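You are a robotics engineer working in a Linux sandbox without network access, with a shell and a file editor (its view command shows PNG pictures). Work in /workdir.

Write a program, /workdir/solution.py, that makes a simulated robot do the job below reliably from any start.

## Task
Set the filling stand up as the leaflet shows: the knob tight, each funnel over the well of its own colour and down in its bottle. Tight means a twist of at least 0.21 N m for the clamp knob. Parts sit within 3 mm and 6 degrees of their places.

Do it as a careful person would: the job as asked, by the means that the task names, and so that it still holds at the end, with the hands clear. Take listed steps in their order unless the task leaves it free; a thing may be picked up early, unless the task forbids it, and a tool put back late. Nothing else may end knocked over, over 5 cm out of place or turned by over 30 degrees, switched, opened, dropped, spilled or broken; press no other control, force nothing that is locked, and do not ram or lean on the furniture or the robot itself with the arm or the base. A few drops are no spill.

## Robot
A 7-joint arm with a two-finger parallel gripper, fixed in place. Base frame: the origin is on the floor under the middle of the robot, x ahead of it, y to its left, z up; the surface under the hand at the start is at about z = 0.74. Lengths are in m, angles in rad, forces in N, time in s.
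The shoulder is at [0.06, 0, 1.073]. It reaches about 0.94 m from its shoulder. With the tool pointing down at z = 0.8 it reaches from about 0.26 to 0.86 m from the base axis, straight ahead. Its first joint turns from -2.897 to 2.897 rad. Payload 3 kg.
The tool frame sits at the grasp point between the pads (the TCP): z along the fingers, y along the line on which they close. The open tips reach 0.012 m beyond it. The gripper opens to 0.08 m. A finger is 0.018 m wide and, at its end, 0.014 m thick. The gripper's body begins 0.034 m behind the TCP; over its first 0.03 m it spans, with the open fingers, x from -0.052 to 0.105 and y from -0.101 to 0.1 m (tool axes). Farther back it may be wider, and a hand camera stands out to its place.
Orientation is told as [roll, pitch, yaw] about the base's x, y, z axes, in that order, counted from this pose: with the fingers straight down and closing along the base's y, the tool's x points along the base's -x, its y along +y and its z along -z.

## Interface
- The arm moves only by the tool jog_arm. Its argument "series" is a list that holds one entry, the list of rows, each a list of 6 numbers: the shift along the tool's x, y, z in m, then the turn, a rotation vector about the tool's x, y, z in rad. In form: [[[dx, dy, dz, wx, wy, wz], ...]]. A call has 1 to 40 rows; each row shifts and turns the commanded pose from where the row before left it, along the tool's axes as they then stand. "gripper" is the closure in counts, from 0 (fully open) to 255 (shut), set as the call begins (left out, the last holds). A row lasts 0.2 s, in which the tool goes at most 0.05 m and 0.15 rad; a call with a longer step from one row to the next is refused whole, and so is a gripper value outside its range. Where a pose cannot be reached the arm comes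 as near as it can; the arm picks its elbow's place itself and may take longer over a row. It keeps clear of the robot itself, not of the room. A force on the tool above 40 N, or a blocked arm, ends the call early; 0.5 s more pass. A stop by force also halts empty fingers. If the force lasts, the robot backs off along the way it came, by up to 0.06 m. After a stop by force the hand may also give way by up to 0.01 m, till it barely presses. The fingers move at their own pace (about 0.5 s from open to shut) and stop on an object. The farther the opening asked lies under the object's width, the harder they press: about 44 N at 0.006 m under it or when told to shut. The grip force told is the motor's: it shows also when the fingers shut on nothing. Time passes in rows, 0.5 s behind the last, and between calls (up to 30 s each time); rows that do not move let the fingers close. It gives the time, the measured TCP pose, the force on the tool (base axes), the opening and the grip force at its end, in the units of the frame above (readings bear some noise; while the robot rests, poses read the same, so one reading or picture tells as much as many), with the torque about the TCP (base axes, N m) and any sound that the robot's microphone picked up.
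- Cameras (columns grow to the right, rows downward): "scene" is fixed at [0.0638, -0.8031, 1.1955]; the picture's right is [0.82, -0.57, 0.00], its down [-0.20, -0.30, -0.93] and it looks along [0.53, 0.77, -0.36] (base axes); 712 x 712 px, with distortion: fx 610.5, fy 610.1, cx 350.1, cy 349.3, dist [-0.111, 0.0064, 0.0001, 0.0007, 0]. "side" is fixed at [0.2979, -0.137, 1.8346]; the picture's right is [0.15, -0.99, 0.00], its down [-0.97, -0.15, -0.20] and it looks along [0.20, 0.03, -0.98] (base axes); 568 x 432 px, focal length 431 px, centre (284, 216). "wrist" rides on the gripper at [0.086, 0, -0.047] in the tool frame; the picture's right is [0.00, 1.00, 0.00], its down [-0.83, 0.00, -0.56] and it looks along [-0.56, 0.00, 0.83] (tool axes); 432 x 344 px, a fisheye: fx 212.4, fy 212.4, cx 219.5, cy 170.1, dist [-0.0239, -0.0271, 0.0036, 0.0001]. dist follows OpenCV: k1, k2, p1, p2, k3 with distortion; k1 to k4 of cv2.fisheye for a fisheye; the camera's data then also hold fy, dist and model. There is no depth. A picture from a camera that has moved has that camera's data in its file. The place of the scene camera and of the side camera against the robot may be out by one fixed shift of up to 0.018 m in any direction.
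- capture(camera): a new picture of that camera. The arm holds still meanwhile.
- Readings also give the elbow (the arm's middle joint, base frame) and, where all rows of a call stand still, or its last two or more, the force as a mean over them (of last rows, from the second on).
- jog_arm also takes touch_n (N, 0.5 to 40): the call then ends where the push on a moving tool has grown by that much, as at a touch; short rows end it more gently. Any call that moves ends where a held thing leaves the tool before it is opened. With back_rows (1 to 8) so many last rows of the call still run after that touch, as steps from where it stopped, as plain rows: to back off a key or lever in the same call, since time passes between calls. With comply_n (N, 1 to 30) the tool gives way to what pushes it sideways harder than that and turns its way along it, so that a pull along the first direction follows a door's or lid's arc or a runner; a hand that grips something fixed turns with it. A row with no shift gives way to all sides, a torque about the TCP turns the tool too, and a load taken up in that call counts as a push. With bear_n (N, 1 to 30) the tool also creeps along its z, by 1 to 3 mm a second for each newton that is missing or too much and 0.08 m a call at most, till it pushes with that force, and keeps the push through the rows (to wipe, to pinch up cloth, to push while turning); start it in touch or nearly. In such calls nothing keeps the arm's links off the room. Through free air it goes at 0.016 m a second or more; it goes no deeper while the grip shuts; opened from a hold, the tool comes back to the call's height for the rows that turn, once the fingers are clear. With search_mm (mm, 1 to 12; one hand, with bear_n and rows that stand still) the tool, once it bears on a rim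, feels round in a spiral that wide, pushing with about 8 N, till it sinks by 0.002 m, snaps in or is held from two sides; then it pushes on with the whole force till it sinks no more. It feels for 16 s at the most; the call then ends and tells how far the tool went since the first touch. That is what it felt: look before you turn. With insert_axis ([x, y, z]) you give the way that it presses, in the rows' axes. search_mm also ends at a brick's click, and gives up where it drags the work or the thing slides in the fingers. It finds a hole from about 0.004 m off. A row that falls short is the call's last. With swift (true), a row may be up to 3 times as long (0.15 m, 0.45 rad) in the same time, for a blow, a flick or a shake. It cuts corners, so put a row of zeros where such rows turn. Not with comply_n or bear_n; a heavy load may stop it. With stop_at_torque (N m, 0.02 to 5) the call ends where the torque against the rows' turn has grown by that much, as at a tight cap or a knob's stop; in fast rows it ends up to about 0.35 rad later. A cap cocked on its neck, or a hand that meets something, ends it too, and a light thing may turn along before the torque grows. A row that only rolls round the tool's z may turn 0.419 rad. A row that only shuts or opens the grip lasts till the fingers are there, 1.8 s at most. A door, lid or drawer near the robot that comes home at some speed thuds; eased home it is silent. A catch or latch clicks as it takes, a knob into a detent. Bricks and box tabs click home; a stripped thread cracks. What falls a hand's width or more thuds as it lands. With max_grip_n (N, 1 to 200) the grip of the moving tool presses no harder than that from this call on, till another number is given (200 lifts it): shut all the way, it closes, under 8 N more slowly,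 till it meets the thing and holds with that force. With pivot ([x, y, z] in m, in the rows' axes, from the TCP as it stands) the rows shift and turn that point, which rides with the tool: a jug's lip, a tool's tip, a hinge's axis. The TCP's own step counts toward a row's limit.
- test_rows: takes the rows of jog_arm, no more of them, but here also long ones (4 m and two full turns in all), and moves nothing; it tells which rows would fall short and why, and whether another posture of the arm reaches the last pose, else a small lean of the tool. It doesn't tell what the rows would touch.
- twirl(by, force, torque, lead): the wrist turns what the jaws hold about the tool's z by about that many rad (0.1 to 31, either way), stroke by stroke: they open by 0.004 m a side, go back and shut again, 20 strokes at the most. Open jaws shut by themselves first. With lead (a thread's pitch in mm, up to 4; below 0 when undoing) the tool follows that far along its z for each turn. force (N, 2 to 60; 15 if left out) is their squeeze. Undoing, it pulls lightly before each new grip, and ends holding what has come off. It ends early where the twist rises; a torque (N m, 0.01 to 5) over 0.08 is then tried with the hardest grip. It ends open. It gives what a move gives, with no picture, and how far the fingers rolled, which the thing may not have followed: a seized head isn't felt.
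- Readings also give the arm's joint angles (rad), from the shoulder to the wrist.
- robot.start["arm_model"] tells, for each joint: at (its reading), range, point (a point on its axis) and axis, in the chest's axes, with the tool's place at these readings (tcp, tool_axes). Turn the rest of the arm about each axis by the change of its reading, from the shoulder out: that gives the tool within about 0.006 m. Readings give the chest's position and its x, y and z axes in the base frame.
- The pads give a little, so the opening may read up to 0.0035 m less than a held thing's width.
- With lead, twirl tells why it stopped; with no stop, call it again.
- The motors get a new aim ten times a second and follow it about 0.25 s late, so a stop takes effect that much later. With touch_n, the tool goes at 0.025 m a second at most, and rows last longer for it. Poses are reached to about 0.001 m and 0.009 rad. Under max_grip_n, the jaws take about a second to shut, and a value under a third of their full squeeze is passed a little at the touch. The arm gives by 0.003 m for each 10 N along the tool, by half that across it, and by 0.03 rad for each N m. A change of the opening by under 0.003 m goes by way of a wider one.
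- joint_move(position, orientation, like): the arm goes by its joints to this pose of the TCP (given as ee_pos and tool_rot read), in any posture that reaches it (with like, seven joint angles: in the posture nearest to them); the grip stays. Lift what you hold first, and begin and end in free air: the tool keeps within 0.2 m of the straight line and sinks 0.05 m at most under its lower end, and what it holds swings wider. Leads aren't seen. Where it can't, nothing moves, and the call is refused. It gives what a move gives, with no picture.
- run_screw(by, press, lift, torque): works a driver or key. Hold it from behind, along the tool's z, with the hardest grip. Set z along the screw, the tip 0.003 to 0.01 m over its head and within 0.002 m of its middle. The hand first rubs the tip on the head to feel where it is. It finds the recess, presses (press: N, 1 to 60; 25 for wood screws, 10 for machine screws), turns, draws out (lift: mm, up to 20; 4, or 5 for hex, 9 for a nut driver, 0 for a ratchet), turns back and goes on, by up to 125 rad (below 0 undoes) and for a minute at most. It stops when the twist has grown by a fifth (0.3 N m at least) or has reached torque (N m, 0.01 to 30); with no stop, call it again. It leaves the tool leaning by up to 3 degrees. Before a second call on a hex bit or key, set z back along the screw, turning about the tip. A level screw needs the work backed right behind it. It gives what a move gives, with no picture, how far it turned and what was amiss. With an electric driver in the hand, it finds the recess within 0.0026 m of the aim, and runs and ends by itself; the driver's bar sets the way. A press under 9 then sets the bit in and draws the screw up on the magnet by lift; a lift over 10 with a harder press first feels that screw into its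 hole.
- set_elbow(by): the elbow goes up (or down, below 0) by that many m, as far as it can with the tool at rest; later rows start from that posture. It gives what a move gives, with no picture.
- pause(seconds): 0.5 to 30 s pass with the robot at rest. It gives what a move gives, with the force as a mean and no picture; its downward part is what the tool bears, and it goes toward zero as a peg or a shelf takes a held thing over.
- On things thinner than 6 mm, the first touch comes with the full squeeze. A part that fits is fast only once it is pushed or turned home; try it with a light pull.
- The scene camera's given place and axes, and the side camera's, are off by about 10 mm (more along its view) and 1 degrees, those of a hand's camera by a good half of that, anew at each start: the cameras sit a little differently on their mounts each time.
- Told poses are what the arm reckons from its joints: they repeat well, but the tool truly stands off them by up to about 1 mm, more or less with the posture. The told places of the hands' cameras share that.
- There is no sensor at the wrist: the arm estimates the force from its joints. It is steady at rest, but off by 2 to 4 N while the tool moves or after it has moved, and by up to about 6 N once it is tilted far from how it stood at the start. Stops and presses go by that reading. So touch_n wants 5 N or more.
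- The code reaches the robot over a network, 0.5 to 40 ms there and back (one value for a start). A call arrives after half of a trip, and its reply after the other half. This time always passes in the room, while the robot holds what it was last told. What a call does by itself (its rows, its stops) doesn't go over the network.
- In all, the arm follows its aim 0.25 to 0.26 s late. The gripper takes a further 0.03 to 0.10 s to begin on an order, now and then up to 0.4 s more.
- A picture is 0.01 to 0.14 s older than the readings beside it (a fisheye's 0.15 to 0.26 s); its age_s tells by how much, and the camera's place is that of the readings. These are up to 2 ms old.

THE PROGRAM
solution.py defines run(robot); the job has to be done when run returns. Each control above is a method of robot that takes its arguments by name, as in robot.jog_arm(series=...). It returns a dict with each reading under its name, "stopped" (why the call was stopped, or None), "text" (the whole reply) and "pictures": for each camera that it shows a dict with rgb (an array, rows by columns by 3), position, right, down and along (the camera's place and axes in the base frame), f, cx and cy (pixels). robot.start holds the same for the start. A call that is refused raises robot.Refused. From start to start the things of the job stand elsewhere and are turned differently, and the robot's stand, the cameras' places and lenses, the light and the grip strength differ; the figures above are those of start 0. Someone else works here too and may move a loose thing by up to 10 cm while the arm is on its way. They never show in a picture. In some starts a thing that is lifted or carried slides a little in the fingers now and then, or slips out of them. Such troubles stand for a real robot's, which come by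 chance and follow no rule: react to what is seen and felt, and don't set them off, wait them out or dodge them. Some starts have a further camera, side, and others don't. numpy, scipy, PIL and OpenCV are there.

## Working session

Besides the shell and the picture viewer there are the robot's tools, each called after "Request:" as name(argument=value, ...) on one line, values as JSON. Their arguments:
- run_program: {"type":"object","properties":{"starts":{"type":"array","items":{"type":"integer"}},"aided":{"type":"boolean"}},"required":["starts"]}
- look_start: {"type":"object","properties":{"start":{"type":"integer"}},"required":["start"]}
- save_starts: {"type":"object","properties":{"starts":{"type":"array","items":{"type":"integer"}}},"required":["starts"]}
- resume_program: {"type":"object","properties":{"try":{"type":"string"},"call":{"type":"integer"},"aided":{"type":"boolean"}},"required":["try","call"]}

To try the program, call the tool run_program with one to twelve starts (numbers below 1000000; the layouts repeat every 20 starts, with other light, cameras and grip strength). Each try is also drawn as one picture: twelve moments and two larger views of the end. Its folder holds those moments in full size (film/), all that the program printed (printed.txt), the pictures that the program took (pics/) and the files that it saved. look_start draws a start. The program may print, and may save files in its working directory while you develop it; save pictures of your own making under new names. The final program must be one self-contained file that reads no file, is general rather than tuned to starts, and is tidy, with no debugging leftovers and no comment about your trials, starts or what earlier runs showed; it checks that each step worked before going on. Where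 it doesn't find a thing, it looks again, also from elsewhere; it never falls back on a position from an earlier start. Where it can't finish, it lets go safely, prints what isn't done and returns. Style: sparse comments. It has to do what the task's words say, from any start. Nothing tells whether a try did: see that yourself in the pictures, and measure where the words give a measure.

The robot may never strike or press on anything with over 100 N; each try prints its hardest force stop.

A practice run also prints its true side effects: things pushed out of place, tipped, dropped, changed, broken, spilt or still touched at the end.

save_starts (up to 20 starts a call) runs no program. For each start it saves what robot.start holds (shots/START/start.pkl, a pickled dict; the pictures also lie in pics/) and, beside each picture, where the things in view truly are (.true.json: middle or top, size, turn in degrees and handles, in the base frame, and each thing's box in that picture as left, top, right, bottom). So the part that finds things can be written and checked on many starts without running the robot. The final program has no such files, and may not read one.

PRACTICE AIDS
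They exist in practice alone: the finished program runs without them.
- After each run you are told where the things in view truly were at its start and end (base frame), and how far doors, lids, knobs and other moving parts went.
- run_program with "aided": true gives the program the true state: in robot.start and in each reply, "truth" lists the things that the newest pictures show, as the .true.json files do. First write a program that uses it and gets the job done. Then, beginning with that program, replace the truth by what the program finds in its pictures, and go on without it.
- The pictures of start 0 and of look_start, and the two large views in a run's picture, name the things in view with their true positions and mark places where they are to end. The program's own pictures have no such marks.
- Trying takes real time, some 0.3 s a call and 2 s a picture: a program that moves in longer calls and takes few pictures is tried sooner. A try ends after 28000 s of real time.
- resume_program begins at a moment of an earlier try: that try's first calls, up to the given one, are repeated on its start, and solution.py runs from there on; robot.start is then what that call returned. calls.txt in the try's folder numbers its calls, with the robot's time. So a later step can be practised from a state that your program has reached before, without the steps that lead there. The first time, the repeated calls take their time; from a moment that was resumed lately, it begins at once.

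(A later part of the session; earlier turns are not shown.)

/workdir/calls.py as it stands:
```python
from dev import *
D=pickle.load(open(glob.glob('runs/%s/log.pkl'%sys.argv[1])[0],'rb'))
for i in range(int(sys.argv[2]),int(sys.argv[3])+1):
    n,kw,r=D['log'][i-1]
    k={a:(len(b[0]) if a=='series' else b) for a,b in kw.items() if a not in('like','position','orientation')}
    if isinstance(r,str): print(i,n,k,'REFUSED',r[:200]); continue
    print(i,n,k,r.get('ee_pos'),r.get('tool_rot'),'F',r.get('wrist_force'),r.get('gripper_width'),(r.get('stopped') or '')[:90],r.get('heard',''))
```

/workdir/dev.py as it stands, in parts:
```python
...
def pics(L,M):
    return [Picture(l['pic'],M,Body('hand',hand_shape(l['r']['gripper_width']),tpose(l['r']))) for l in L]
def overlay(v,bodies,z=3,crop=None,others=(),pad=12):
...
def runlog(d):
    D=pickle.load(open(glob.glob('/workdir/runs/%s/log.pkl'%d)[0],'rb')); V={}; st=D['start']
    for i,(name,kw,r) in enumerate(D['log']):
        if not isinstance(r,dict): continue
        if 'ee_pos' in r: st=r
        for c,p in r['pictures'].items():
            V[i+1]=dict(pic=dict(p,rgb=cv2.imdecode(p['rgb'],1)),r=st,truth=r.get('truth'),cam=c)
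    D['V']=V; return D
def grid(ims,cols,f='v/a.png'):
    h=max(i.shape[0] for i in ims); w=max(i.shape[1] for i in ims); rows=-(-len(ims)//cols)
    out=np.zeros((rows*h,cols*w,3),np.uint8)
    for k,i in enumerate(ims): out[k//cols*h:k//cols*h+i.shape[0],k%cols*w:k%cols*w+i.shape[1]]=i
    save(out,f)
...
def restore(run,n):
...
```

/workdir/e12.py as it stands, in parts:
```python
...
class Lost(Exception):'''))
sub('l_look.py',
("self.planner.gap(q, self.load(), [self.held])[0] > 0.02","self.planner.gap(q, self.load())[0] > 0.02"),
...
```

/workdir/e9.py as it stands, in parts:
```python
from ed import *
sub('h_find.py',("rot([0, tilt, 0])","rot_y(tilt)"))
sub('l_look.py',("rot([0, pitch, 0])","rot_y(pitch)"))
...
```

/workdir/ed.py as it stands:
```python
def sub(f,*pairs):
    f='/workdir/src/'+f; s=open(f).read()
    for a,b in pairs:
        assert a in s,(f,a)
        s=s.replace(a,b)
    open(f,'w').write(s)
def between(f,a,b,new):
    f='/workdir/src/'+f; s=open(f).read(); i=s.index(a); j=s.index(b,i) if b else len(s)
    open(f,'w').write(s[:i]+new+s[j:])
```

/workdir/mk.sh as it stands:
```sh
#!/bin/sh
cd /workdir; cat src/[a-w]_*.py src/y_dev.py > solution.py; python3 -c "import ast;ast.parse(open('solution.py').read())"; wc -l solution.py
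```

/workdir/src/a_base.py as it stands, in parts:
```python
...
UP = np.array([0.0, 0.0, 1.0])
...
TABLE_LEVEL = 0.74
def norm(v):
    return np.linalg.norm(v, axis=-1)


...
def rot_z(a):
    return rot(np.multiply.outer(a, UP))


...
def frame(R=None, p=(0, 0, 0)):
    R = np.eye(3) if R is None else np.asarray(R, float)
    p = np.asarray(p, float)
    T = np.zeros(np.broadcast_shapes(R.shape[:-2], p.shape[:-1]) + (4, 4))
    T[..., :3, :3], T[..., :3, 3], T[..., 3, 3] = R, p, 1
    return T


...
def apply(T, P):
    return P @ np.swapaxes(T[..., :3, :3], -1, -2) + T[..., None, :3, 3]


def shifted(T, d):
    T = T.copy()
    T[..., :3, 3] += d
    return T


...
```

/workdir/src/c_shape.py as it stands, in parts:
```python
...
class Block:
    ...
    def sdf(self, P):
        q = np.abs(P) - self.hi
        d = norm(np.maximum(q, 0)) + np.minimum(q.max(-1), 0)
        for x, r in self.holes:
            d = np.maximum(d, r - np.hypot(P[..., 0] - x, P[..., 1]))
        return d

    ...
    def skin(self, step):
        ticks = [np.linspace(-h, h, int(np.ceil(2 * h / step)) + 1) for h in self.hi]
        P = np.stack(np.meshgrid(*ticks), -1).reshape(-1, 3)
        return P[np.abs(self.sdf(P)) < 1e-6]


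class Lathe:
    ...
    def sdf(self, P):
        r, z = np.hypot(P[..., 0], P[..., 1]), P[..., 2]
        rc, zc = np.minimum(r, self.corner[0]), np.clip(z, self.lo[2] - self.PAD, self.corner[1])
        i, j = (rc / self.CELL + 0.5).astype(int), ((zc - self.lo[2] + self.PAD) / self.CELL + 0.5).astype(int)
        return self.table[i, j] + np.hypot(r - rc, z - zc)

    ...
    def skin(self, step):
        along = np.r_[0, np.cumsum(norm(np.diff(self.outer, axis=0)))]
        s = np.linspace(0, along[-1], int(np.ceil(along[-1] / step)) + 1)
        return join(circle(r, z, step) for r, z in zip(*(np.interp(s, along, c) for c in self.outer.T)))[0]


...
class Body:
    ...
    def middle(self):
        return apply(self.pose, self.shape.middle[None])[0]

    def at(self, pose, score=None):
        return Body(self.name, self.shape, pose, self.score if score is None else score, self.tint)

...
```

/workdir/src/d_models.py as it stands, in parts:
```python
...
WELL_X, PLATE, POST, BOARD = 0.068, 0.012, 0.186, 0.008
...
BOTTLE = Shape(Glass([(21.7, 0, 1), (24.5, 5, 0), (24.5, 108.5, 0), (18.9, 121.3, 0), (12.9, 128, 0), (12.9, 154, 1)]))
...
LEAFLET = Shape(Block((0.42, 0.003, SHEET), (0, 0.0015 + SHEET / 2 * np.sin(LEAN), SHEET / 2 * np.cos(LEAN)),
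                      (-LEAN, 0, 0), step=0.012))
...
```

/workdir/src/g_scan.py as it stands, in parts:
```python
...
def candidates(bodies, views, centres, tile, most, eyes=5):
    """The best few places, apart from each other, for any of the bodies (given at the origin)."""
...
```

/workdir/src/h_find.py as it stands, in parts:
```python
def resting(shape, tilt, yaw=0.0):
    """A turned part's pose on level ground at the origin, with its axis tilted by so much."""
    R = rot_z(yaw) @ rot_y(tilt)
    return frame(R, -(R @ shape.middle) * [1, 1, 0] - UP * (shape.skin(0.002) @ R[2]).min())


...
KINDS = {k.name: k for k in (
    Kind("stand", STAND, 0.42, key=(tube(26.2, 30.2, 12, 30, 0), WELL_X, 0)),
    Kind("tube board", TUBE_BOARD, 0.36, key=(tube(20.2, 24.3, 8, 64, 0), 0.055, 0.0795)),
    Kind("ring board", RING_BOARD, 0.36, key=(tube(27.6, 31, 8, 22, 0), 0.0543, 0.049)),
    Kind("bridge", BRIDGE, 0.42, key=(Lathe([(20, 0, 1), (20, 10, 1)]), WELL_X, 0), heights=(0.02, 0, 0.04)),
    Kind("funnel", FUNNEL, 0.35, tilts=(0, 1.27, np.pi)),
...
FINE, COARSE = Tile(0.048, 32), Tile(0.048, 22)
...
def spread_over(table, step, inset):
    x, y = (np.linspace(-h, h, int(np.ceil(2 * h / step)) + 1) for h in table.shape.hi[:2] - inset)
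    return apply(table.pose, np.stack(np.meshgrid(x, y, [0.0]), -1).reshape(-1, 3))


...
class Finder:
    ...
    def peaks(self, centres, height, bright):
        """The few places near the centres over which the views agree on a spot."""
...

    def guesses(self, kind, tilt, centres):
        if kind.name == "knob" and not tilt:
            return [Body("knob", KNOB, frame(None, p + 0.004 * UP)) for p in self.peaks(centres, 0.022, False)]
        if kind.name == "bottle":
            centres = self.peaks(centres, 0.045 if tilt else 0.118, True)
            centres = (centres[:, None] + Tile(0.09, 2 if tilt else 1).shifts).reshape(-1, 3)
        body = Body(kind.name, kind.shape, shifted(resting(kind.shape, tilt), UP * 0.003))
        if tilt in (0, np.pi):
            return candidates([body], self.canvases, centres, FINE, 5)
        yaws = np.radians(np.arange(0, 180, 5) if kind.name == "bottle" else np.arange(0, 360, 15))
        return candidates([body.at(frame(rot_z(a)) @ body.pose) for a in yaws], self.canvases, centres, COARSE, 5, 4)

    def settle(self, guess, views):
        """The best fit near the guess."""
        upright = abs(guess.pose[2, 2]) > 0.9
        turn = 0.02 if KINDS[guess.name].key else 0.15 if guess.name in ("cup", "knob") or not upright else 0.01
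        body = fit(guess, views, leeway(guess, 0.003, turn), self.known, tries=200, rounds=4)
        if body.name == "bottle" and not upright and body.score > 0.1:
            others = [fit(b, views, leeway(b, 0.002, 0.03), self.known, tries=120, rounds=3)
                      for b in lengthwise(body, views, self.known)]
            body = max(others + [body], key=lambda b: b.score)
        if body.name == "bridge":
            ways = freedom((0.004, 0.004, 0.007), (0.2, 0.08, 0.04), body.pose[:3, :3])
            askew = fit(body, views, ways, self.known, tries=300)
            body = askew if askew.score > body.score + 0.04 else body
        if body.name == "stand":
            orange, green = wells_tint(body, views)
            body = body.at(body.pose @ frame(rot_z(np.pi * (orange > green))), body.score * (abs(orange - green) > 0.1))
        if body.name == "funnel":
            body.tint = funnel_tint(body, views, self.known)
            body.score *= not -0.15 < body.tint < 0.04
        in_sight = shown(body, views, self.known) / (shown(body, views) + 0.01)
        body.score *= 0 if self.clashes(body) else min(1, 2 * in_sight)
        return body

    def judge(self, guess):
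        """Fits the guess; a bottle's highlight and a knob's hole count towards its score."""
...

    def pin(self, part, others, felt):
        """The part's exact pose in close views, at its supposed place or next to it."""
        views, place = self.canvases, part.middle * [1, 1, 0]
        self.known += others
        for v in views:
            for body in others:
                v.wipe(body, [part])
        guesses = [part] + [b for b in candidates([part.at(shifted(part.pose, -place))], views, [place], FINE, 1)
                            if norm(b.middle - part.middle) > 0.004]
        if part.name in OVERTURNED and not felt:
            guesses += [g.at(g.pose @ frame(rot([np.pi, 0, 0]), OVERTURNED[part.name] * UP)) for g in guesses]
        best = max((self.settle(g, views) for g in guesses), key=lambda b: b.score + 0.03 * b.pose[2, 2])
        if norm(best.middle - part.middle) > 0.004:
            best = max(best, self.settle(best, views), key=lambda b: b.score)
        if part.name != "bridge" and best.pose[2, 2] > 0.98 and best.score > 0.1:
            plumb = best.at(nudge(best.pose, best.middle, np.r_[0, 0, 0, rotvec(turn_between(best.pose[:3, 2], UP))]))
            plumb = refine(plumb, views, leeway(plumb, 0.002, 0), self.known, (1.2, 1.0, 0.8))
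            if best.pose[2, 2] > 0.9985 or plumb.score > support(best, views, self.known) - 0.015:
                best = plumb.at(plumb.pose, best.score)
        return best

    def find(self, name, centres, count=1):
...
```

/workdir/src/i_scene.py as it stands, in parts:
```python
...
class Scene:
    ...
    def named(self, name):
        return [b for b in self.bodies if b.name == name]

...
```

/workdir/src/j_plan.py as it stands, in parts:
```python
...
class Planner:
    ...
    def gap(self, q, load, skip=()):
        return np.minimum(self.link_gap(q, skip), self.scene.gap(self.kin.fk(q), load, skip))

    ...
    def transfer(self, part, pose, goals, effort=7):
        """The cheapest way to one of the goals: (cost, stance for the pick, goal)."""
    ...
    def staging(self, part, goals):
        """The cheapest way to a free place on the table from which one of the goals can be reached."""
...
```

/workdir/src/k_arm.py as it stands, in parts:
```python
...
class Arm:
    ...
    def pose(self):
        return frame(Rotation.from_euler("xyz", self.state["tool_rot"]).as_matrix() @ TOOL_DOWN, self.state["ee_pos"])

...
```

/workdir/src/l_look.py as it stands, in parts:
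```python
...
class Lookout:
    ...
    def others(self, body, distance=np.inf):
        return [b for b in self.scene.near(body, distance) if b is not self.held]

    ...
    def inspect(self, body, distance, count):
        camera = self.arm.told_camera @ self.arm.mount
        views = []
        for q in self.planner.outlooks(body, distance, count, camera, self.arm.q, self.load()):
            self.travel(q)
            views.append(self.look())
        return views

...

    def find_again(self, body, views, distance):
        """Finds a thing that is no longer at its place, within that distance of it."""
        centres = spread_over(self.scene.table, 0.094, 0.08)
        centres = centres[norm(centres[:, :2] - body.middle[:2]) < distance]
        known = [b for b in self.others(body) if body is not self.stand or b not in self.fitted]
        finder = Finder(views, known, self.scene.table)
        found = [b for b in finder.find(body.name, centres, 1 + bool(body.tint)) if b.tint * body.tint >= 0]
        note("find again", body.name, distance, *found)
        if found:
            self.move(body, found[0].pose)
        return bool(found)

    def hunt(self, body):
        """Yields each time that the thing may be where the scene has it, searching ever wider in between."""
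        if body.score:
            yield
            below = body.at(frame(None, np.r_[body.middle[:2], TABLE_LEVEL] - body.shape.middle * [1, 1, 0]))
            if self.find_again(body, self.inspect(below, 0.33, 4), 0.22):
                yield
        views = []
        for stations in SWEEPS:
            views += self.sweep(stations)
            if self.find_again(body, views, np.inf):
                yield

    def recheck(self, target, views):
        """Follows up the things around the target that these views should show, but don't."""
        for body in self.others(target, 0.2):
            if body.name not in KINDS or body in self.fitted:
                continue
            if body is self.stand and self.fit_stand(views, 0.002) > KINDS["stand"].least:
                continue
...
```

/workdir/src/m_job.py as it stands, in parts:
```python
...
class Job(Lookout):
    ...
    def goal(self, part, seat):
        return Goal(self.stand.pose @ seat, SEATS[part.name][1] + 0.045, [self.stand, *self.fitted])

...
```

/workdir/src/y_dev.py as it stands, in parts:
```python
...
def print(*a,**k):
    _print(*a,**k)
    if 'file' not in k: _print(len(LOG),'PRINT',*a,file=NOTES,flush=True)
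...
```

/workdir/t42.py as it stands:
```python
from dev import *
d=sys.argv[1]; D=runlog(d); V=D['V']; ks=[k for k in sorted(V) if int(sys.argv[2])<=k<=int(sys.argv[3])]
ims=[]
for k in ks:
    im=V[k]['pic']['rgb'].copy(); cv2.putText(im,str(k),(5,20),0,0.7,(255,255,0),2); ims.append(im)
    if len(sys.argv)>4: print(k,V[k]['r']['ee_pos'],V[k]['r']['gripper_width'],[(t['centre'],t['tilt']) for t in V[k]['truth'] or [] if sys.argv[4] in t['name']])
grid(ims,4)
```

View /workdir/v/a.png

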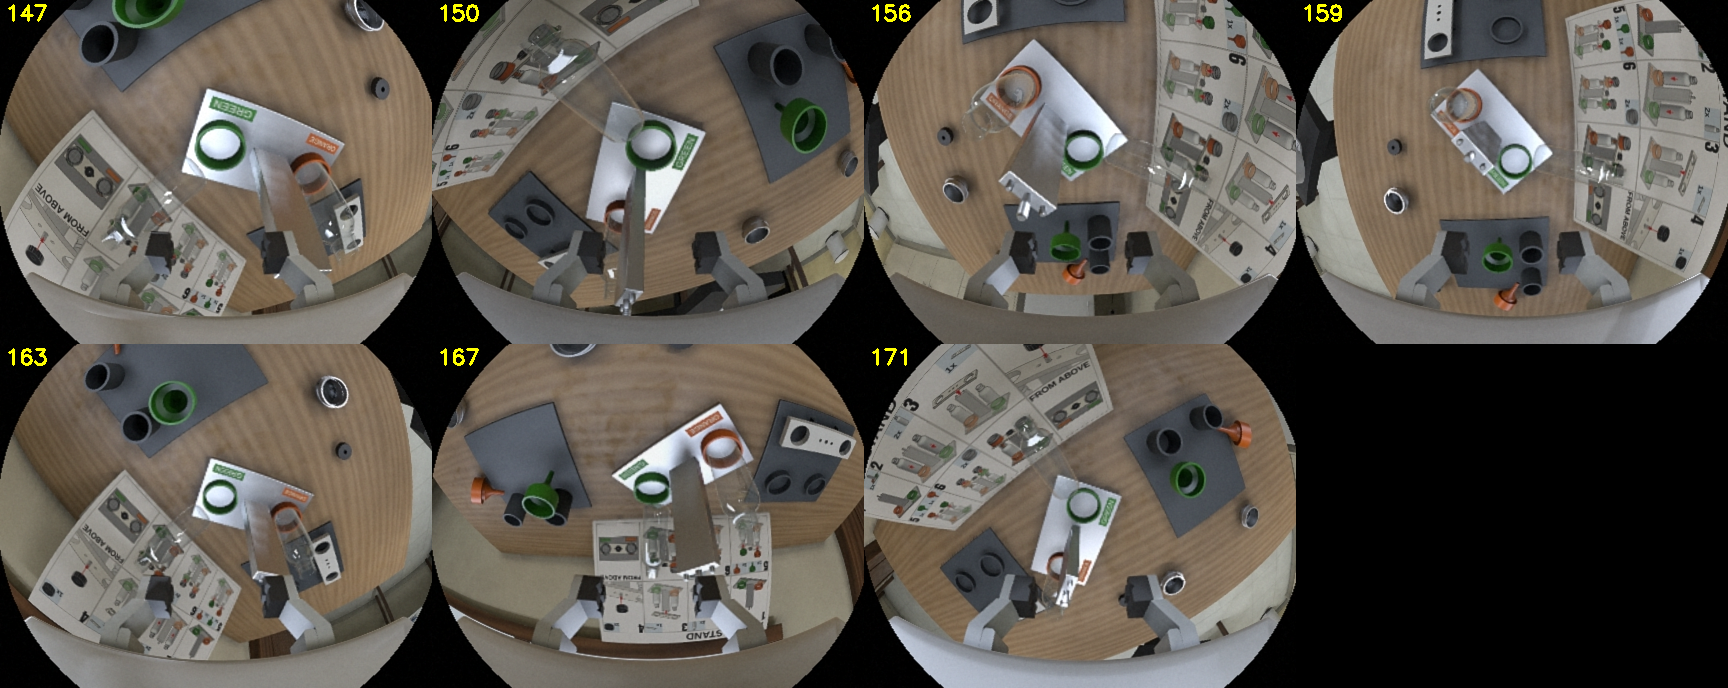

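```bash
cd /workdir && export OMP_NUM_THREADS=1 OPENBLAS_NUM_THREADS=1 && python3 - <<'E'
from ed import sub
sub('h_find.py',("""    def guesses(self, kind, tilt, centres):
""","""    def askew(self, centres):
        \"\"\"Guesses for a bottle that leans on something or lies across it, around each highlight.\"\"\"
        found = []
        for tilt in np.arange(0.2, 2.0, 0.15):
            rest = resting(BOTTLE, tilt)
            shine = apply(rest, UP[None] * (0.118 if tilt < 1.3 else 0.07))[0]
            turns = frame(rot_z(np.linspace(0, 2 * np.pi, int(45 * np.sin(tilt)), endpoint=False)))
            bodies = [Body("bottle", BOTTLE, T @ shifted(rest, shine * [-1, -1, 0] + h * UP))
                      for T in turns for h in (0.002, 0.012, 0.022)]
            found += candidates(bodies, self.canvases, self.peaks(centres, shine[2] + 0.02, True)[:2], COARSE, 2, 4)
        return sorted(found, key=lambda b: -b.score)[:10]

    def guesses(self, kind, tilt, centres):
"""),
("""        upright = abs(guess.pose[2, 2]) > 0.9
        turn""","""        upright = abs(guess.pose[2, 2]) > 0.995
        turn"""))
E
cat > t90.py <<'E'
from dev import *
import sys
def case(run,n,ks):
    job=restore(run,n); D=runlog(run); V=D['V']; body=[b for b in job.scene.named('bottle') if b not in job.fitted][0]
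    ks=[k for k in sorted(V) if ks[0]<=k<=ks[1]]; views=pics([V[k] for k in ks],job.arm.mount)
    centres=spread_over(job.scene.table,0.094,0.08); centres=centres[norm(centres[:,:2]-body.middle[:2])<0.22]; centres[:,2]=TABLE_LEVEL
    F=Finder(views,job.others(body),job.scene.table); t=time.time(); G=F.askew(centres); t1=time.time()-t
    J=[F.judge(g) for g in G]; print(run,ks,'time',t1,time.time()-t,[(t['centre'],t['tilt']) for t in V[ks[-1]]['truth'] or [] if 'bottle' in t['name']])
    for g,b in zip(G,J): print('  %.2f'%g.score,g.middle,'t%.0f'%np.degrees(np.arccos(g.pose[2,2])),'-> %.2f'%b.score,b.middle,b.pose[:3,2])
    b=max(J,key=lambda b:b.score); return [overlay(v,[b],z=3,crop=400) for v in views]
ims=case('034_start162',171,(157,171))+case('035_start303',441,(453,465))
grid(ims,4)
E
python3 t90.py
```

```text
034_start162 [159, 163, 167, 171] time 5.5853657722473145 8.770024299621582 []
  0.09 [0.5884 0.5638 0.7703] t97 -> 0.15 [0.5894 0.5647 0.7682] [ 0.9883 -0.117  -0.098 ]
  0.08 [0.5441 0.5701 0.7703] t97 -> 0.14 [0.5486 0.5693 0.7728] [-0.9579  0.1371 -0.2521]
  0.08 [0.5593 0.5682 0.7783] t80 -> 0.17 [0.5627 0.5676 0.7772] [-0.9813  0.1143  0.155 ]
  0.08 [0.5785 0.5651 0.8264] t37 -> 0.00 [0.6038 0.5625 0.7948] [ 0.6166 -0.062  -0.7849]
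  0.07 [0.564  0.5662 0.7856] t106 -> 0.19 [0.5621 0.5676 0.7834] [-0.9605  0.11    0.2557]
  0.07 [0.5566 0.5629 0.8244] t54 -> 0.00 [0.5564 0.5616 0.8245] [-0.8195  0.0088  0.5731]
  0.07 [0.5259 0.5723 0.778 ] t89 -> 0.16 [0.5245 0.5725 0.7772] [-0.9887  0.1318 -0.0711]
  0.07 [0.5336 0.572  0.7879] t72 -> 0.00 [0.5785 0.5661 0.7652] [-0.8991  0.0861  0.4291]
  0.06 [0.5292 0.572  0.7879] t72 -> 0.00 [0.5794 0.5659 0.7674] [-0.9133  0.0912  0.397 ]
  0.06 [0.4303 0.5719 0.7956] t106 -> 0.00 [0.4301 0.5731 0.7963] [ 0.6222 -0.7314 -0.279 ]
035_start303 [455, 458, 462, 465] time 7.583709478378296 11.894336938858032 [([0.259, 0.599, 0.83], 0), ([0.398, 0.555, 0.792], 96)]
  0.11 [0.3985 0.578  0.7756] t106 -> 0.00 [0.3945 0.5667 0.7801] [ 0.3772  0.8996 -0.2201]
  0.11 [0.3819 0.5277 0.7879] t72 -> 0.00 [0.4021 0.5614 0.7715] [ 0.4586  0.8386 -0.2939]
  0.11 [0.3819 0.532  0.7879] t72 -> 0.33 [0.3988 0.5594 0.7747] [ 0.5106  0.7803 -0.3612]
  0.11 [0.3754 0.5316 0.7964] t63 -> 0.00 [0.3904 0.563  0.7759] [ 0.3982  0.7777 -0.4865]
  0.11 [0.3887 0.535  0.7783] t80 -> 0.33 [0.3955 0.5492 0.7758] [ 0.3751  0.9088 -0.1825]
  0.10 [0.3942 0.5474 0.7756] t106 -> 0.00 [0.4036 0.5687 0.7719] [ 0.3776  0.9076 -0.1836]
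  0.10 [0.4066 0.5828 0.7703] t97 -> 0.00 [0.4081 0.5799 0.7697] [ 0.3755  0.909  -0.1808]
  0.09 [0.3935 0.5566 0.7803] t97 -> 0.32 [0.3912 0.5585 0.7823] [ 0.395   0.8927 -0.2169]
  0.09 [0.3891 0.5305 0.778 ] t89 -> 0.28 [0.3911 0.5333 0.7763] [ 0.2862  0.9568 -0.0509]
  0.09 [0.3668 0.5524 0.7883] t80 -> 0.21 [0.3833 0.5878 0.7842] [-0.4052 -0.9123  0.0593]
```

View /workdir/v/a.png

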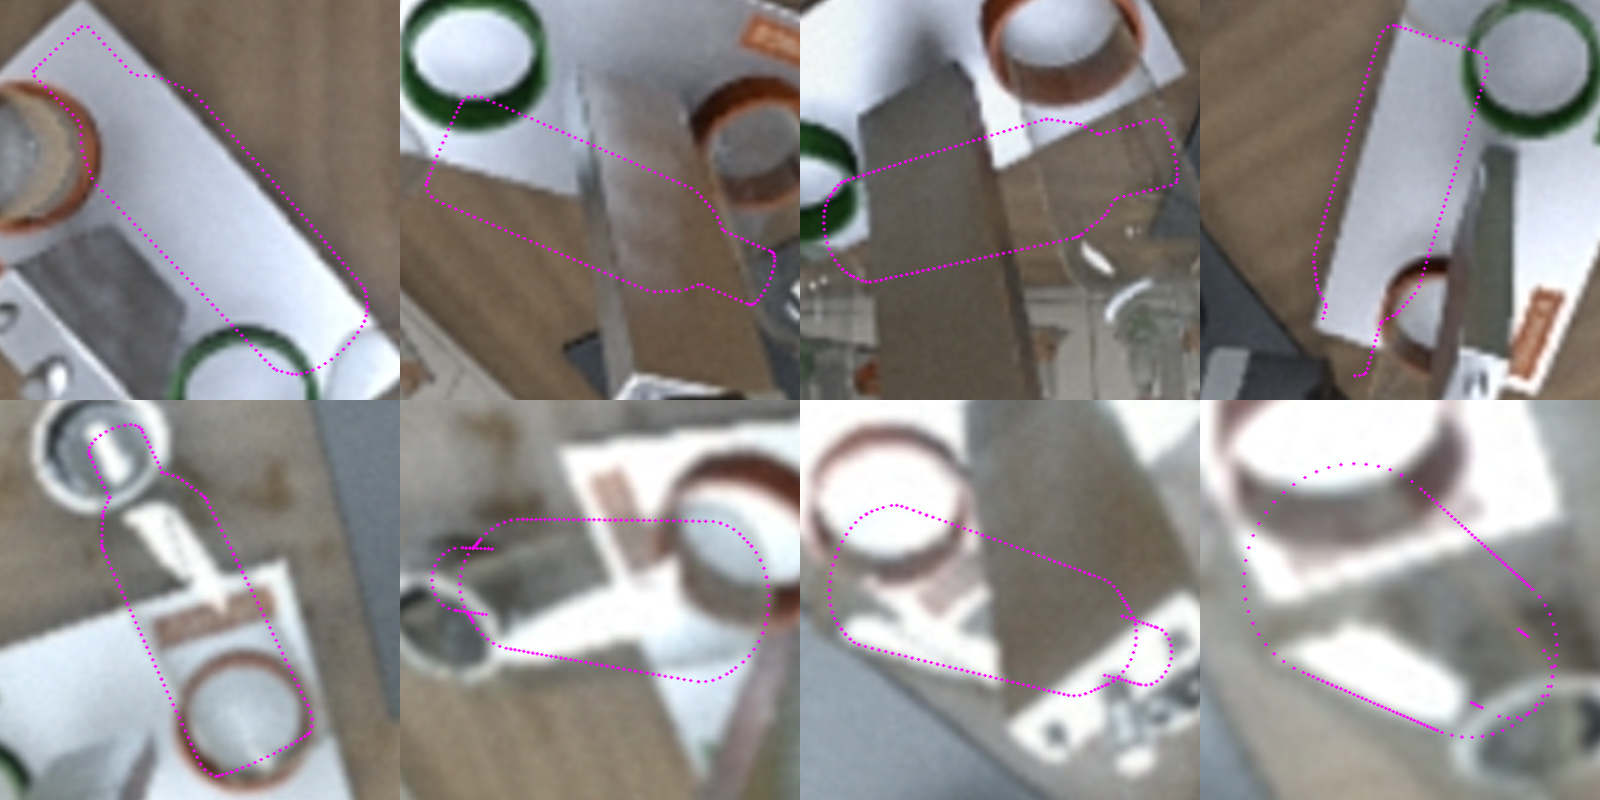

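```bash
cd /workdir && export OMP_NUM_THREADS=1 OPENBLAS_NUM_THREADS=1 && sed -i "s/F=Finder(views,job.others(body),job.scene.table); t=/F=Finder(views,[b for b in job.others(body) if b.name!='leaflet'],job.scene.table); L=job.scene.named('leaflet')[0]; F.known.append(L); [v.wipe(L) for v in F.canvases]; print([(h,F.peaks(centres,h,True)) for h in (0.06,0.09,0.11,0.13)]); t=/" t90.py && python3 t90.py; grep -o "at the end.*" runs/034_start162/printed.txt | head -1 | cut -c1-600
```

```text
[(0.06, array([[0.7418, 0.6221, 0.74  ],
       [0.7701, 0.5431, 0.74  ],
       [0.5334, 0.5869, 0.74  ],
       [0.7004, 0.5733, 0.74  ]])), (0.09, array([[0.7324, 0.5973, 0.74  ],
       [0.5254, 0.5629, 0.74  ],
       [0.7621, 0.5431, 0.74  ],
       [0.6844, 0.5413, 0.74  ]])), (0.11, array([[0.7324, 0.5973, 0.74  ],
       [0.508 , 0.5301, 0.74  ],
       [0.6764, 0.5653, 0.74  ],
       [0.635 , 0.5086, 0.74  ]])), (0.13, array([[0.7258, 0.5901, 0.74  ],
       [0.508 , 0.5221, 0.74  ],
       [0.619 , 0.4926, 0.74  ],
       [0.7461, 0.4871, 0.74  ]]))]
034_start162 [159, 163, 167, 171] time 7.0304646492004395 10.958964824676514 []
  0.10 [0.706  0.5875 0.8144] t54 -> 0.42 [0.7057 0.587  0.813 ] [0.6243 0.478  0.6179]
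  0.09 [0.7858 0.5769 0.7956] t106 -> 0.35 [0.7794 0.5931 0.785 ] [-0.5545  0.7757 -0.3014]
  0.09 [0.8215 0.5415 0.7956] t106 -> 0.19 [0.8263 0.5478 0.7875] [ 0.7837 -0.5995 -0.1623]
  0.08 [0.7715 0.5742 0.8164] t63 -> 0.24 [0.8108 0.5564 0.7927] [ 0.8023 -0.3956 -0.447 ]
  0.08 [0.7293 0.5469 0.7879] t72 -> 0.23 [0.7312 0.5494 0.7881] [0.6968 0.6366 0.3306]
  0.08 [0.7671 0.5786 0.8164] t63 -> 0.24 [0.8108 0.5562 0.7929] [ 0.8018 -0.397  -0.4467]
  0.08 [0.7021 0.5875 0.8112] t46 -> 0.41 [0.7053 0.5868 0.8131] [0.629  0.4826 0.6095]
  0.08 [0.7757 0.5934 0.7983] t80 -> 0.42 [0.7757 0.5904 0.7966] [-0.769   0.5965  0.2297]
  0.08 [0.8073 0.5575 0.7983] t80 -> 0.36 [0.7802 0.5939 0.7819] [-0.7164  0.6944 -0.068 ]
  0.08 [0.7065 0.5919 0.8112] t46 -> 0.42 [0.7084 0.5896 0.8095] [0.5758 0.4279 0.6967]
[(0.06, array([[0.4024, 0.5267, 0.74  ],
       [0.3964, 0.5889, 0.74  ],
       [0.5239, 0.624 , 0.74  ],
       [0.237 , 0.6179, 0.74  ]])), (0.09, array([[0.3864, 0.5267, 0.74  ],
       [0.4359, 0.568 , 0.74  ],
       [0.5379, 0.5617, 0.74  ],
       [0.3184, 0.6351, 0.74  ]])), (0.11, array([[0.345 , 0.4935, 0.74  ],
       [0.4359, 0.576 , 0.74  ],
       [0.3024, 0.6111, 0.74  ],
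       [0.5219, 0.5457, 0.74  ]])), (0.13, array([[0.4359, 0.568 , 0.74  ],
       [0.2704, 0.6031, 0.74  ],
       [0.345 , 0.4935, 0.74  ],
       [0.4619, 0.6862, 0.74  ]]))]
035_start303 [455, 458, 462, 465] time 6.806200742721558 11.066985845565796 [([0.259, 0.599, 0.83], 0), ([0.398, 0.555, 0.792], 96)]
  0.11 [0.3985 0.578  0.7756] t106 -> 0.00 [0.3945 0.5667 0.7801] [ 0.3772  0.8996 -0.2201]
  0.11 [0.3819 0.5277 0.7879] t72 -> 0.00 [0.4021 0.5614 0.7715] [ 0.4586  0.8386 -0.2939]
  0.11 [0.3819 0.532  0.7879] t72 -> 0.33 [0.3988 0.5594 0.7747] [ 0.5106  0.7803 -0.3612]
  0.11 [0.3754 0.5316 0.7964] t63 -> 0.00 [0.3904 0.563  0.7759] [ 0.3982  0.7777 -0.4865]
  0.11 [0.3887 0.535  0.7783] t80 -> 0.33 [0.3955 0.5492 0.7758] [ 0.3751  0.9088 -0.1825]
  0.10 [0.3942 0.5474 0.7756] t106 -> 0.00 [0.4036 0.5687 0.7719] [ 0.3776  0.9076 -0.1836]
  0.10 [0.4066 0.5828 0.7703] t97 -> 0.00 [0.4081 0.5799 0.7697] [ 0.3755  0.909  -0.1808]
  0.09 [0.3935 0.5566 0.7803] t97 -> 0.32 [0.3912 0.5585 0.7823] [ 0.395   0.8927 -0.2169]
  0.09 [0.3891 0.5305 0.778 ] t89 -> 0.28 [0.3911 0.5333 0.7763] [ 0.2862  0.9568 -0.0509]
  0.09 [0.3668 0.5524 0.7883] t80 -> 0.21 [0.3833 0.5878 0.7842] [-0.4052 -0.9123  0.0593]
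```

View /workdir/v/a.png

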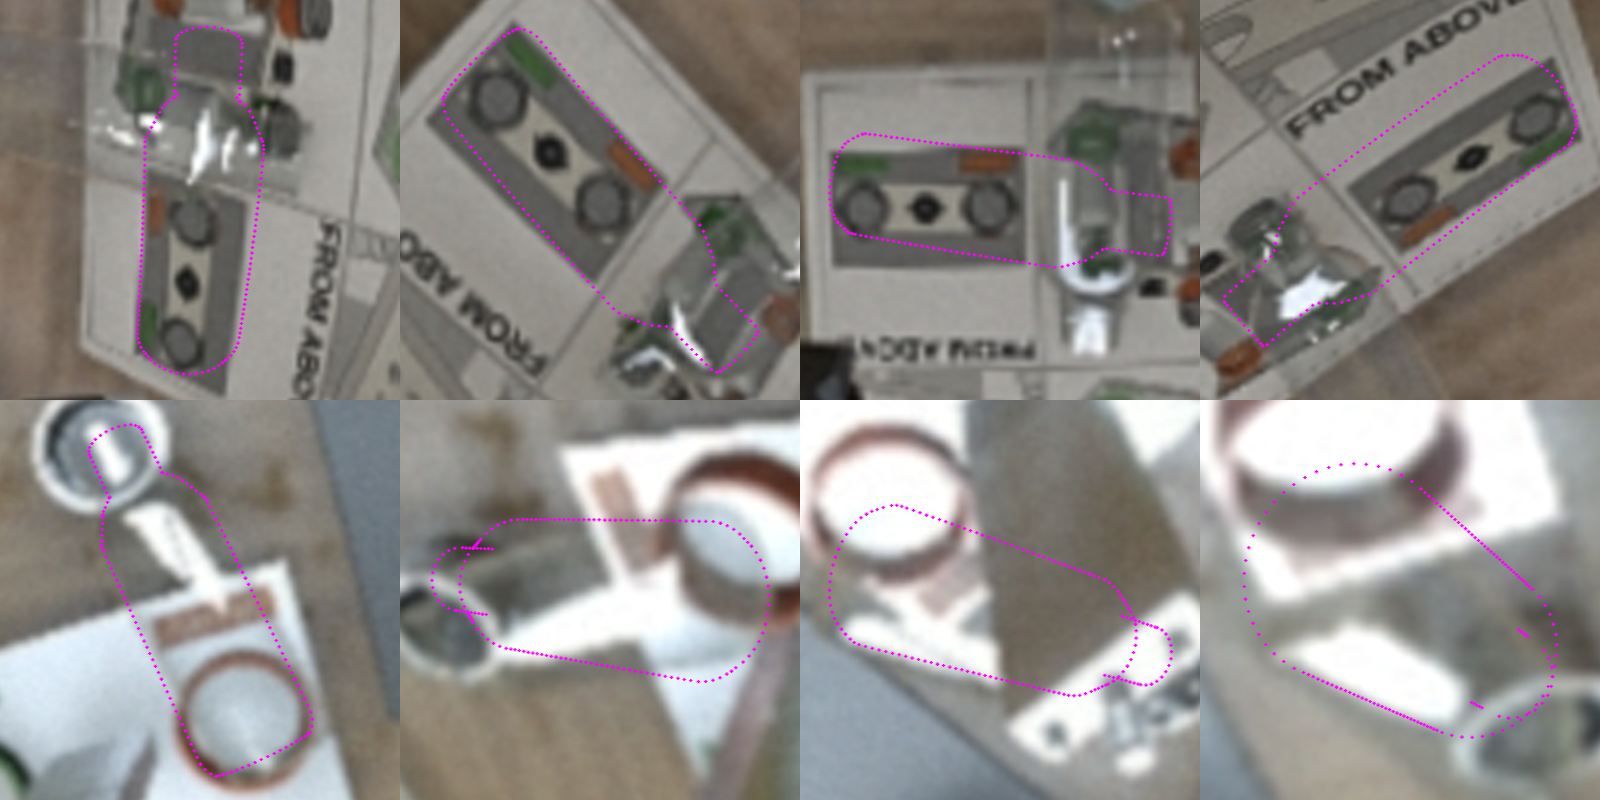

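```bash
cd /workdir && export OMP_NUM_THREADS=1 OPENBLAS_NUM_THREADS=1 && python3 - <<'E'
from ed import sub,between
between('h_find.py','    def askew(self','    def guesses(self','')
sub('h_find.py',("""    def pin(self, part, others, felt):
""","""    def askew(self, centres, leaflet):
        \"\"\"The likeliest poses of a bottle that leans on something, perhaps in front of the leaflet's print.\"\"\"
        guesses, sheet = [], apply(leaflet.pose, LEAFLET.skin(0.012))
        for tilt in np.arange(0.2, 2.0, 0.15):
            rest = resting(BOTTLE, tilt)
            shine = apply(rest, UP[None] * (0.118 if tilt < 1.3 else 0.07))[0]
            turns = frame(rot_z(np.linspace(0, 2 * np.pi, int(45 * np.sin(tilt)), endpoint=False)))
            bodies = [Body("bottle", BOTTLE, T @ shifted(rest, shine * [-1, -1, 0] + h * UP))
                      for T in turns for h in (0.002, 0.012, 0.022)]
            guesses += candidates(bodies, self.canvases, self.peaks(centres, shine[2] + 0.02, True)[:2], COARSE, 3, 4)
        guesses = sorted((b for b in guesses if b.sdf(sheet).min() > -0.012), key=lambda b: -b.score)
        fits = [b for b in map(self.judge, guesses[:10]) if b.sdf(sheet).min() > -0.006]
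        return sorted((b for b in fits if b.score > KINDS["bottle"].least), key=lambda b: -b.score)[:2]

    def pin(self, part, others, felt):
"""))
sub('l_look.py',("""        centres = spread_over(self.scene.table, 0.094, 0.08)
        centres = centres[norm(centres[:, :2] - body.middle[:2]) < distance]
        known =""","""        centres, known = self.around(body, distance),"""),
("""    def find_again(self""","""    def around(self, body, distance):
        centres = spread_over(self.scene.table, 0.094, 0.08)
        return centres[norm(centres[:, :2] - body.middle[:2]) < distance]

    def find_again(self"""),
("""        centres, known = self.around(body, distance), [b for""","""        known = [b for"""),
("""        finder = Finder(views, known, self.scene.table)
        found = [b for b in finder.find(body.name, centres,""","""        finder, centres = Finder(views, known, self.scene.table), self.around(body, distance)
        found = [b for b in finder.find(body.name, centres,"""),
("""        if body.score:
            yield
            below = body.at(frame(None, np.r_[body.middle[:2], TABLE_LEVEL] - body.shape.middle * [1, 1, 0]))
            if self.find_again(body, self.inspect(below, 0.33, 4), 0.22):
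                yield
        views = []
""","""        below = body.at(frame(None, np.r_[body.middle[:2], TABLE_LEVEL] - body.shape.middle * [1, 1, 0]))
        close, views = [], []
        if body.score:
            yield
            close = self.inspect(below, 0.33, 4)
            if self.find_again(body, close, 0.22):
                yield
"""),
("""            if self.find_again(body, views, np.inf):
                yield
""","""            if self.find_again(body, views, np.inf):
                yield
        if body.shape.clear and close:
            leaflet = self.scene.named("leaflet")[0]
            finder = Finder(close, [b for b in self.others(body) if b is not leaflet], self.scene.table)
            for guess in finder.askew(self.around(below, 0.22), leaflet):
                body.pose = guess.pose
                yield
"""))
E
sed -n '/    def around/,/    def recheck/p' src/l_look.py
cat > t90.py <<'E'
from dev import *
def case(run,n,ks,kc):
    job=restore(run,n); D=runlog(run); V=D['V']; body=[b for b in job.scene.named('bottle') if b not in job.fitted][0]
    views,close=(pics([V[k] for k in sorted(V) if a<=k<=b],job.arm.mount) for a,b in (ks,kc))
    L=job.scene.named('leaflet')[0]; t=time.time()
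    J=Finder(views,[b for b in job.others(body) if b is not L],job.scene.table).askew(job.around(body,0.22),L); print(run,time.time()-t)
    for b in J:
        body.pose=b.pose; p=Finder(close,table=job.scene.table).pin(body,job.others(body,0.12),False)
        print('  %.2f'%b.score,b.middle,b.pose[:3,2],'pin %.2f'%p.score,p.middle,p.pose[:3,2])
    body.pose=J[0].pose; seats=[frame(None,(x,0,PLATE)) for x in (-WELL_X,WELL_X)]
    goals=[job.goal(body,s) for s in seats if all(gap(job.stand.pose@s,f.pose)[0]>0.05 for f in job.fitted)]
    print('plans',job.planner.transfer(body,body.pose,goals)[0],job.planner.staging(body,goals)[0])
    return [overlay(v,[J[0]],z=3,crop=400) for v in views]
ims=case('034_start162',171,(157,171),(147,156))+case('035_start303',441,(453,465),(466,477))
grid(ims,4)
E
python3 t90.py
```

```text
    def around(self, body, distance):
        centres = spread_over(self.scene.table, 0.094, 0.08)
        return centres[norm(centres[:, :2] - body.middle[:2]) < distance]

    def find_again(self, body, views, distance):
        """Finds a thing that is no longer at its place, within that distance of it."""
        known = [b for b in self.others(body) if body is not self.stand or b not in self.fitted]
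        finder, centres = Finder(views, known, self.scene.table), self.around(body, distance)
        found = [b for b in finder.find(body.name, centres, 1 + bool(body.tint)) if b.tint * body.tint >= 0]
        note("find again", body.name, distance, *found)
        if found:
            self.move(body, found[0].pose)
        return bool(found)

    def hunt(self, body):
        """Yields each time that the thing may be where the scene has it, searching ever wider in between."""
        below = body.at(frame(None, np.r_[body.middle[:2], TABLE_LEVEL] - body.shape.middle * [1, 1, 0]))
        close, views = [], []
        if body.score:
            yield
            close = self.inspect(below, 0.33, 4)
            if self.find_again(body, close, 0.22):
                yield
        for stations in SWEEPS:
            views += self.sweep(stations)
            if self.find_again(body, views, np.inf):
                yield
        if body.shape.clear and close:
            leaflet = self.scene.named("leaflet")[0]
            finder = Finder(close, [b for b in self.others(body) if b is not leaflet], self.scene.table)
            for guess in finder.askew(self.around(below, 0.22), leaflet):
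                body.pose = guess.pose
                yield

    def recheck(self, target, views):
034_start162 11.776623964309692
  0.42 [0.7054 0.587  0.8132] [0.6285 0.4807 0.6115] pin 0.32 [0.7069 0.5898 0.8146] [0.6488 0.5084 0.5661]
  0.42 [0.7052 0.5869 0.8135] [0.6341 0.4863 0.6012] pin 0.32 [0.7068 0.5898 0.8145] [0.649  0.5085 0.5659]
plans inf 3.2585940951808556
035_start303 12.179992437362671
  0.33 [0.3988 0.5594 0.7747] [ 0.5106  0.7803 -0.3612] pin 0.18 [0.3937 0.5543 0.778 ] [ 0.4031  0.8388 -0.3659]
  0.33 [0.3825 0.5292 0.7851] [-0.4806 -0.8158  0.3218] pin 0.00 [0.3815 0.5251 0.7876] [-0.4527 -0.7436  0.4921]
plans inf 2.0004327373715167
```

View /workdir/v/a.png

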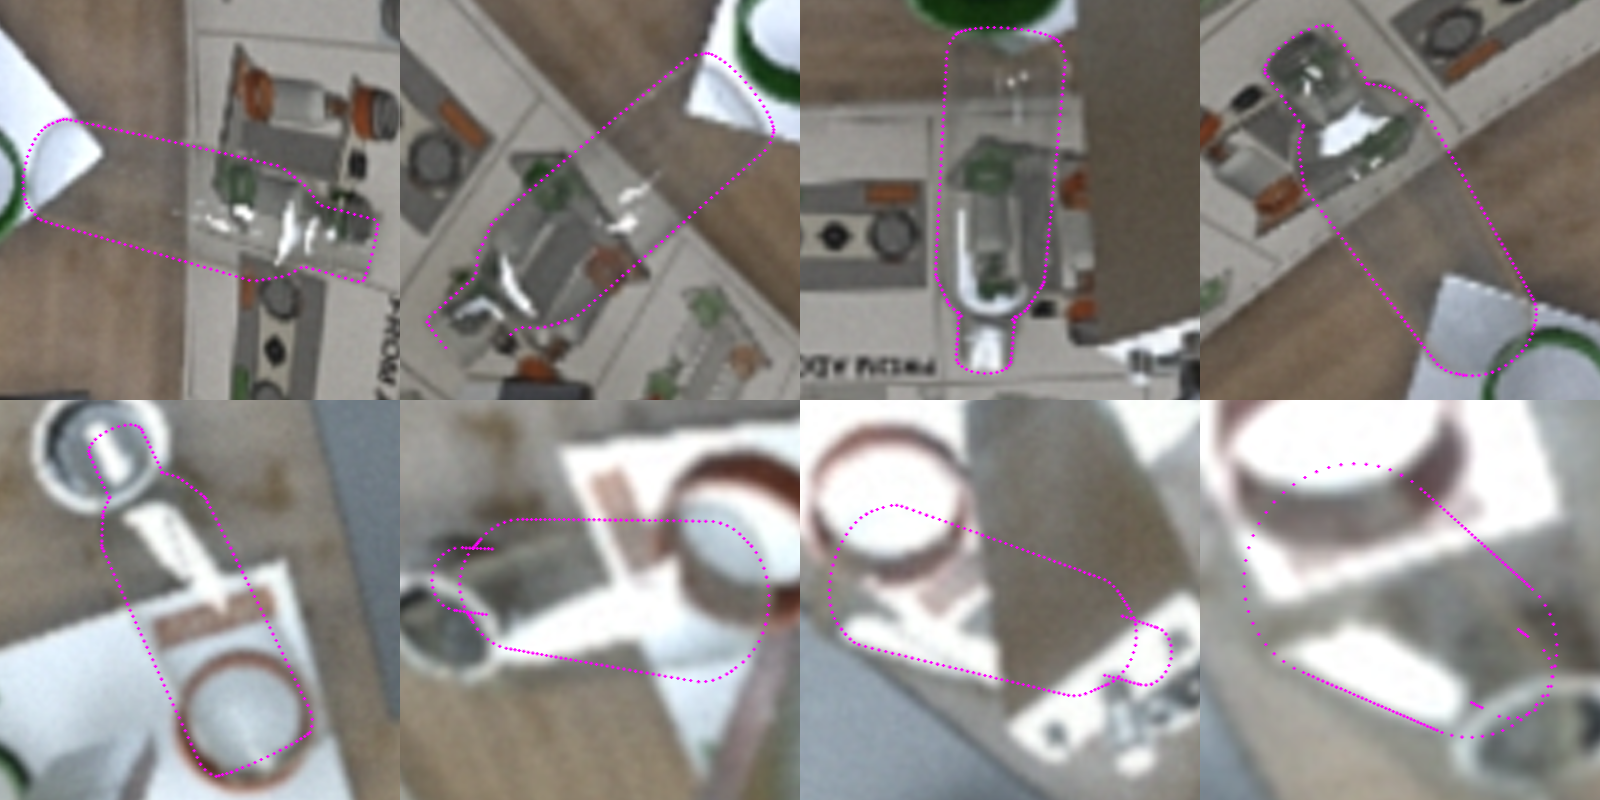

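```bash
cd /workdir && export OMP_NUM_THREADS=1 OPENBLAS_NUM_THREADS=1 && cp -r src bak/src_v14 && python3 rs.py 034_start162 171
```

```text
2256 solution.py
```

Request:
resume_program(try="034_start162", call=171, aided=true)

```text
start 162: the program ran to its end; ended at 310 s after 24 calls; force stops 0; side effects: none; picture: runs/039_start162/film.png
truly, at the start (base frame, m): filling stand middle [0.565, 0.524, 0.845], turned -7.0 degrees; funnel bridge middle [0.327, 0.639, 0.765], turned -45.0 degrees; open bottle middle [0.229, 0.784, 0.817], turned -76.0 degrees; filling funnel middle [0.861, 0.245, 0.763], turned -150.0 degrees; strainer cup middle [0.497, 0.277, 0.756], turned -73.0 degrees; open bottle middle [0.45, 0.774, 0.825], turned 32.0 degrees; filling funnel middle [0.727, 0.361, 0.788], turned 72.0 degrees; strainer cup middle [0.695, 0.116, 0.756], turned 89.0 degrees; clamp knob middle [0.428, 0.372, 0.749], turned 176.0 degrees; parts board middle [0.38, 0.692, 0.751], turned -45.0 degrees
truly, at the end (base frame, m): filling stand middle [0.565, 0.524, 0.845], turned -7.0 degrees; funnel bridge middle [0.327, 0.639, 0.765], turned -45.0 degrees; open bottle middle [0.498, 0.533, 0.83], turned -148.0 degrees; filling funnel middle [0.861, 0.245, 0.763], turned -150.0 degrees; strainer cup middle [0.497, 0.277, 0.756], turned -73.0 degrees; open bottle middle [0.633, 0.516, 0.83], turned 99.0 degrees; filling funnel middle [0.727, 0.361, 0.788], turned 72.0 degrees; strainer cup middle [0.695, 0.116, 0.756], turned 89.0 degrees; clamp knob middle [0.428, 0.372, 0.749], turned 176.0 degrees; leaflet middle [0.732, 0.715, 0.873], turned -44.0 degrees; parts board middle [0.762, 0.31, 0.772], turned -45.0 degrees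; parts board middle [0.38, 0.692, 0.751], turned -45.0 degrees
resumed step done
```

```bash
cd /workdir && cut -c1-170 runs/039_start162/notes.txt; python3 t42.py 039_start162 1 24; python3 calls.py 034_start162 128 146 | cut -c1-170
```

```text
14 stand stand 0.69 err[0.0, 0.3, 0.7] t0.0/0 y0.2; (0.2mm 0.1deg)
14 confirm bottle 0.24 err[-0.4, 0.2, -2.1] t0.0/0; (10.9mm 0.0deg)
24 stand stand 0.71 err[0.3, 0.2, 0.6] t0.0/0 y0.1; (0.3mm 0.1deg)
24 over bottle 0.24 err[-0.5, -0.0, -0.9] t0.0/0; 0.2506 0.7521
24 sits bottle [-0.22, 0.19, -1.18] 2.561e-06
24 PRINT resumed step done
128 jog_arm {'series': 1, 'gripper': 255, 'max_grip_n': 6} [0.451, 0.7741, 0.8985] [0.002, 0.452, -2.105] F [1.0, -0.6, 0.3] 0.0254  
129 jog_arm {'series': 1, 'gripper': 255, 'max_grip_n': 6} [0.451, 0.7741, 0.8985] [0.002, 0.452, -2.105] F [1.0, -0.6, 0.4] 0.0254  
130 jog_arm {'series': 1, 'gripper': 255, 'max_grip_n': 19} [0.451, 0.7741, 0.8985] [0.002, 0.452, -2.105] F [0.9, -0.8, 0.4] 0.0243  
131 jog_arm {'series': 6, 'touch_n': 12} [0.4506, 0.7746, 0.9184] [0.002, 0.452, -2.105] F [0.0, 0.1, -0.8] 0.0243  
132 jog_arm {'series': 18, 'touch_n': 20} [0.4429, 0.7594, 0.9978] [0.002, 0.452, -2.096] F [1.6, -0.3, 1.0] 0.0243  
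133 pause {'seconds': 0.5} [0.4429, 0.7594, 0.9975] [0.002, 0.452, -2.096] F [1.2, 0.1, 0.9] 0.0243  
134 capture {'camera': 'wrist'} None None F None None  
135 joint_move {} [0.4438, 0.7586, 1.1357] [0.002, 0.45, -2.096] F [1.1, 0.7, 0.0] 0.0243  
136 joint_move {} REFUSED it found no way there; nothing moved
137 jog_arm {'series': 25} [0.5293, 0.6843, 1.0692] [-0.28, -0.131, 2.526] F [0.7, 0.1, 0.0] 0.0243  
138 joint_move {} REFUSED it found no way there; nothing moved
139 jog_arm {'series': 25} [0.5909, 0.6008, 1.0114] [0.283, -0.133, 0.808] F [1.5, -0.1, -0.6] 0.0243  
140 joint_move {} [0.6335, 0.5156, 0.9665] [-0.004, 0.452, -0.854] F [0.9, 1.3, 0.3] 0.0 the held thing left the tool; the commanded pose is now the measured one 
141 pause {'seconds': 1} [0.6334, 0.5157, 0.9663] [-0.003, 0.452, -0.852] F [1.7, 1.0, 0.3] 0.0  
142 jog_arm {'series': 1, 'gripper': 102} [0.6334, 0.5157, 0.9663] [-0.003, 0.452, -0.852] F [1.4, 0.9, 0.1] 0.0478  
143 joint_move {} [0.6361, 0.5005, 0.9821] [0.215, 0.064, 0.473] F [1.3, 0.7, -1.0] 0.0478  
144 joint_move {} [0.642, 0.485, 1.0096] [-0.002, -0.004, 1.78] F [1.4, 0.3, -1.0] 0.0478  
145 joint_move {} [0.6424, 0.4849, 0.9396] [0.0, -0.002, 1.778] F [1.1, -0.4, -0.3] 0.0478  
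146 pause {'seconds': 0.5} [0.6421, 0.4851, 0.9393] [0.0, -0.004, 1.778] F [0.8, -0.2, 1.1] 0.0478  
```

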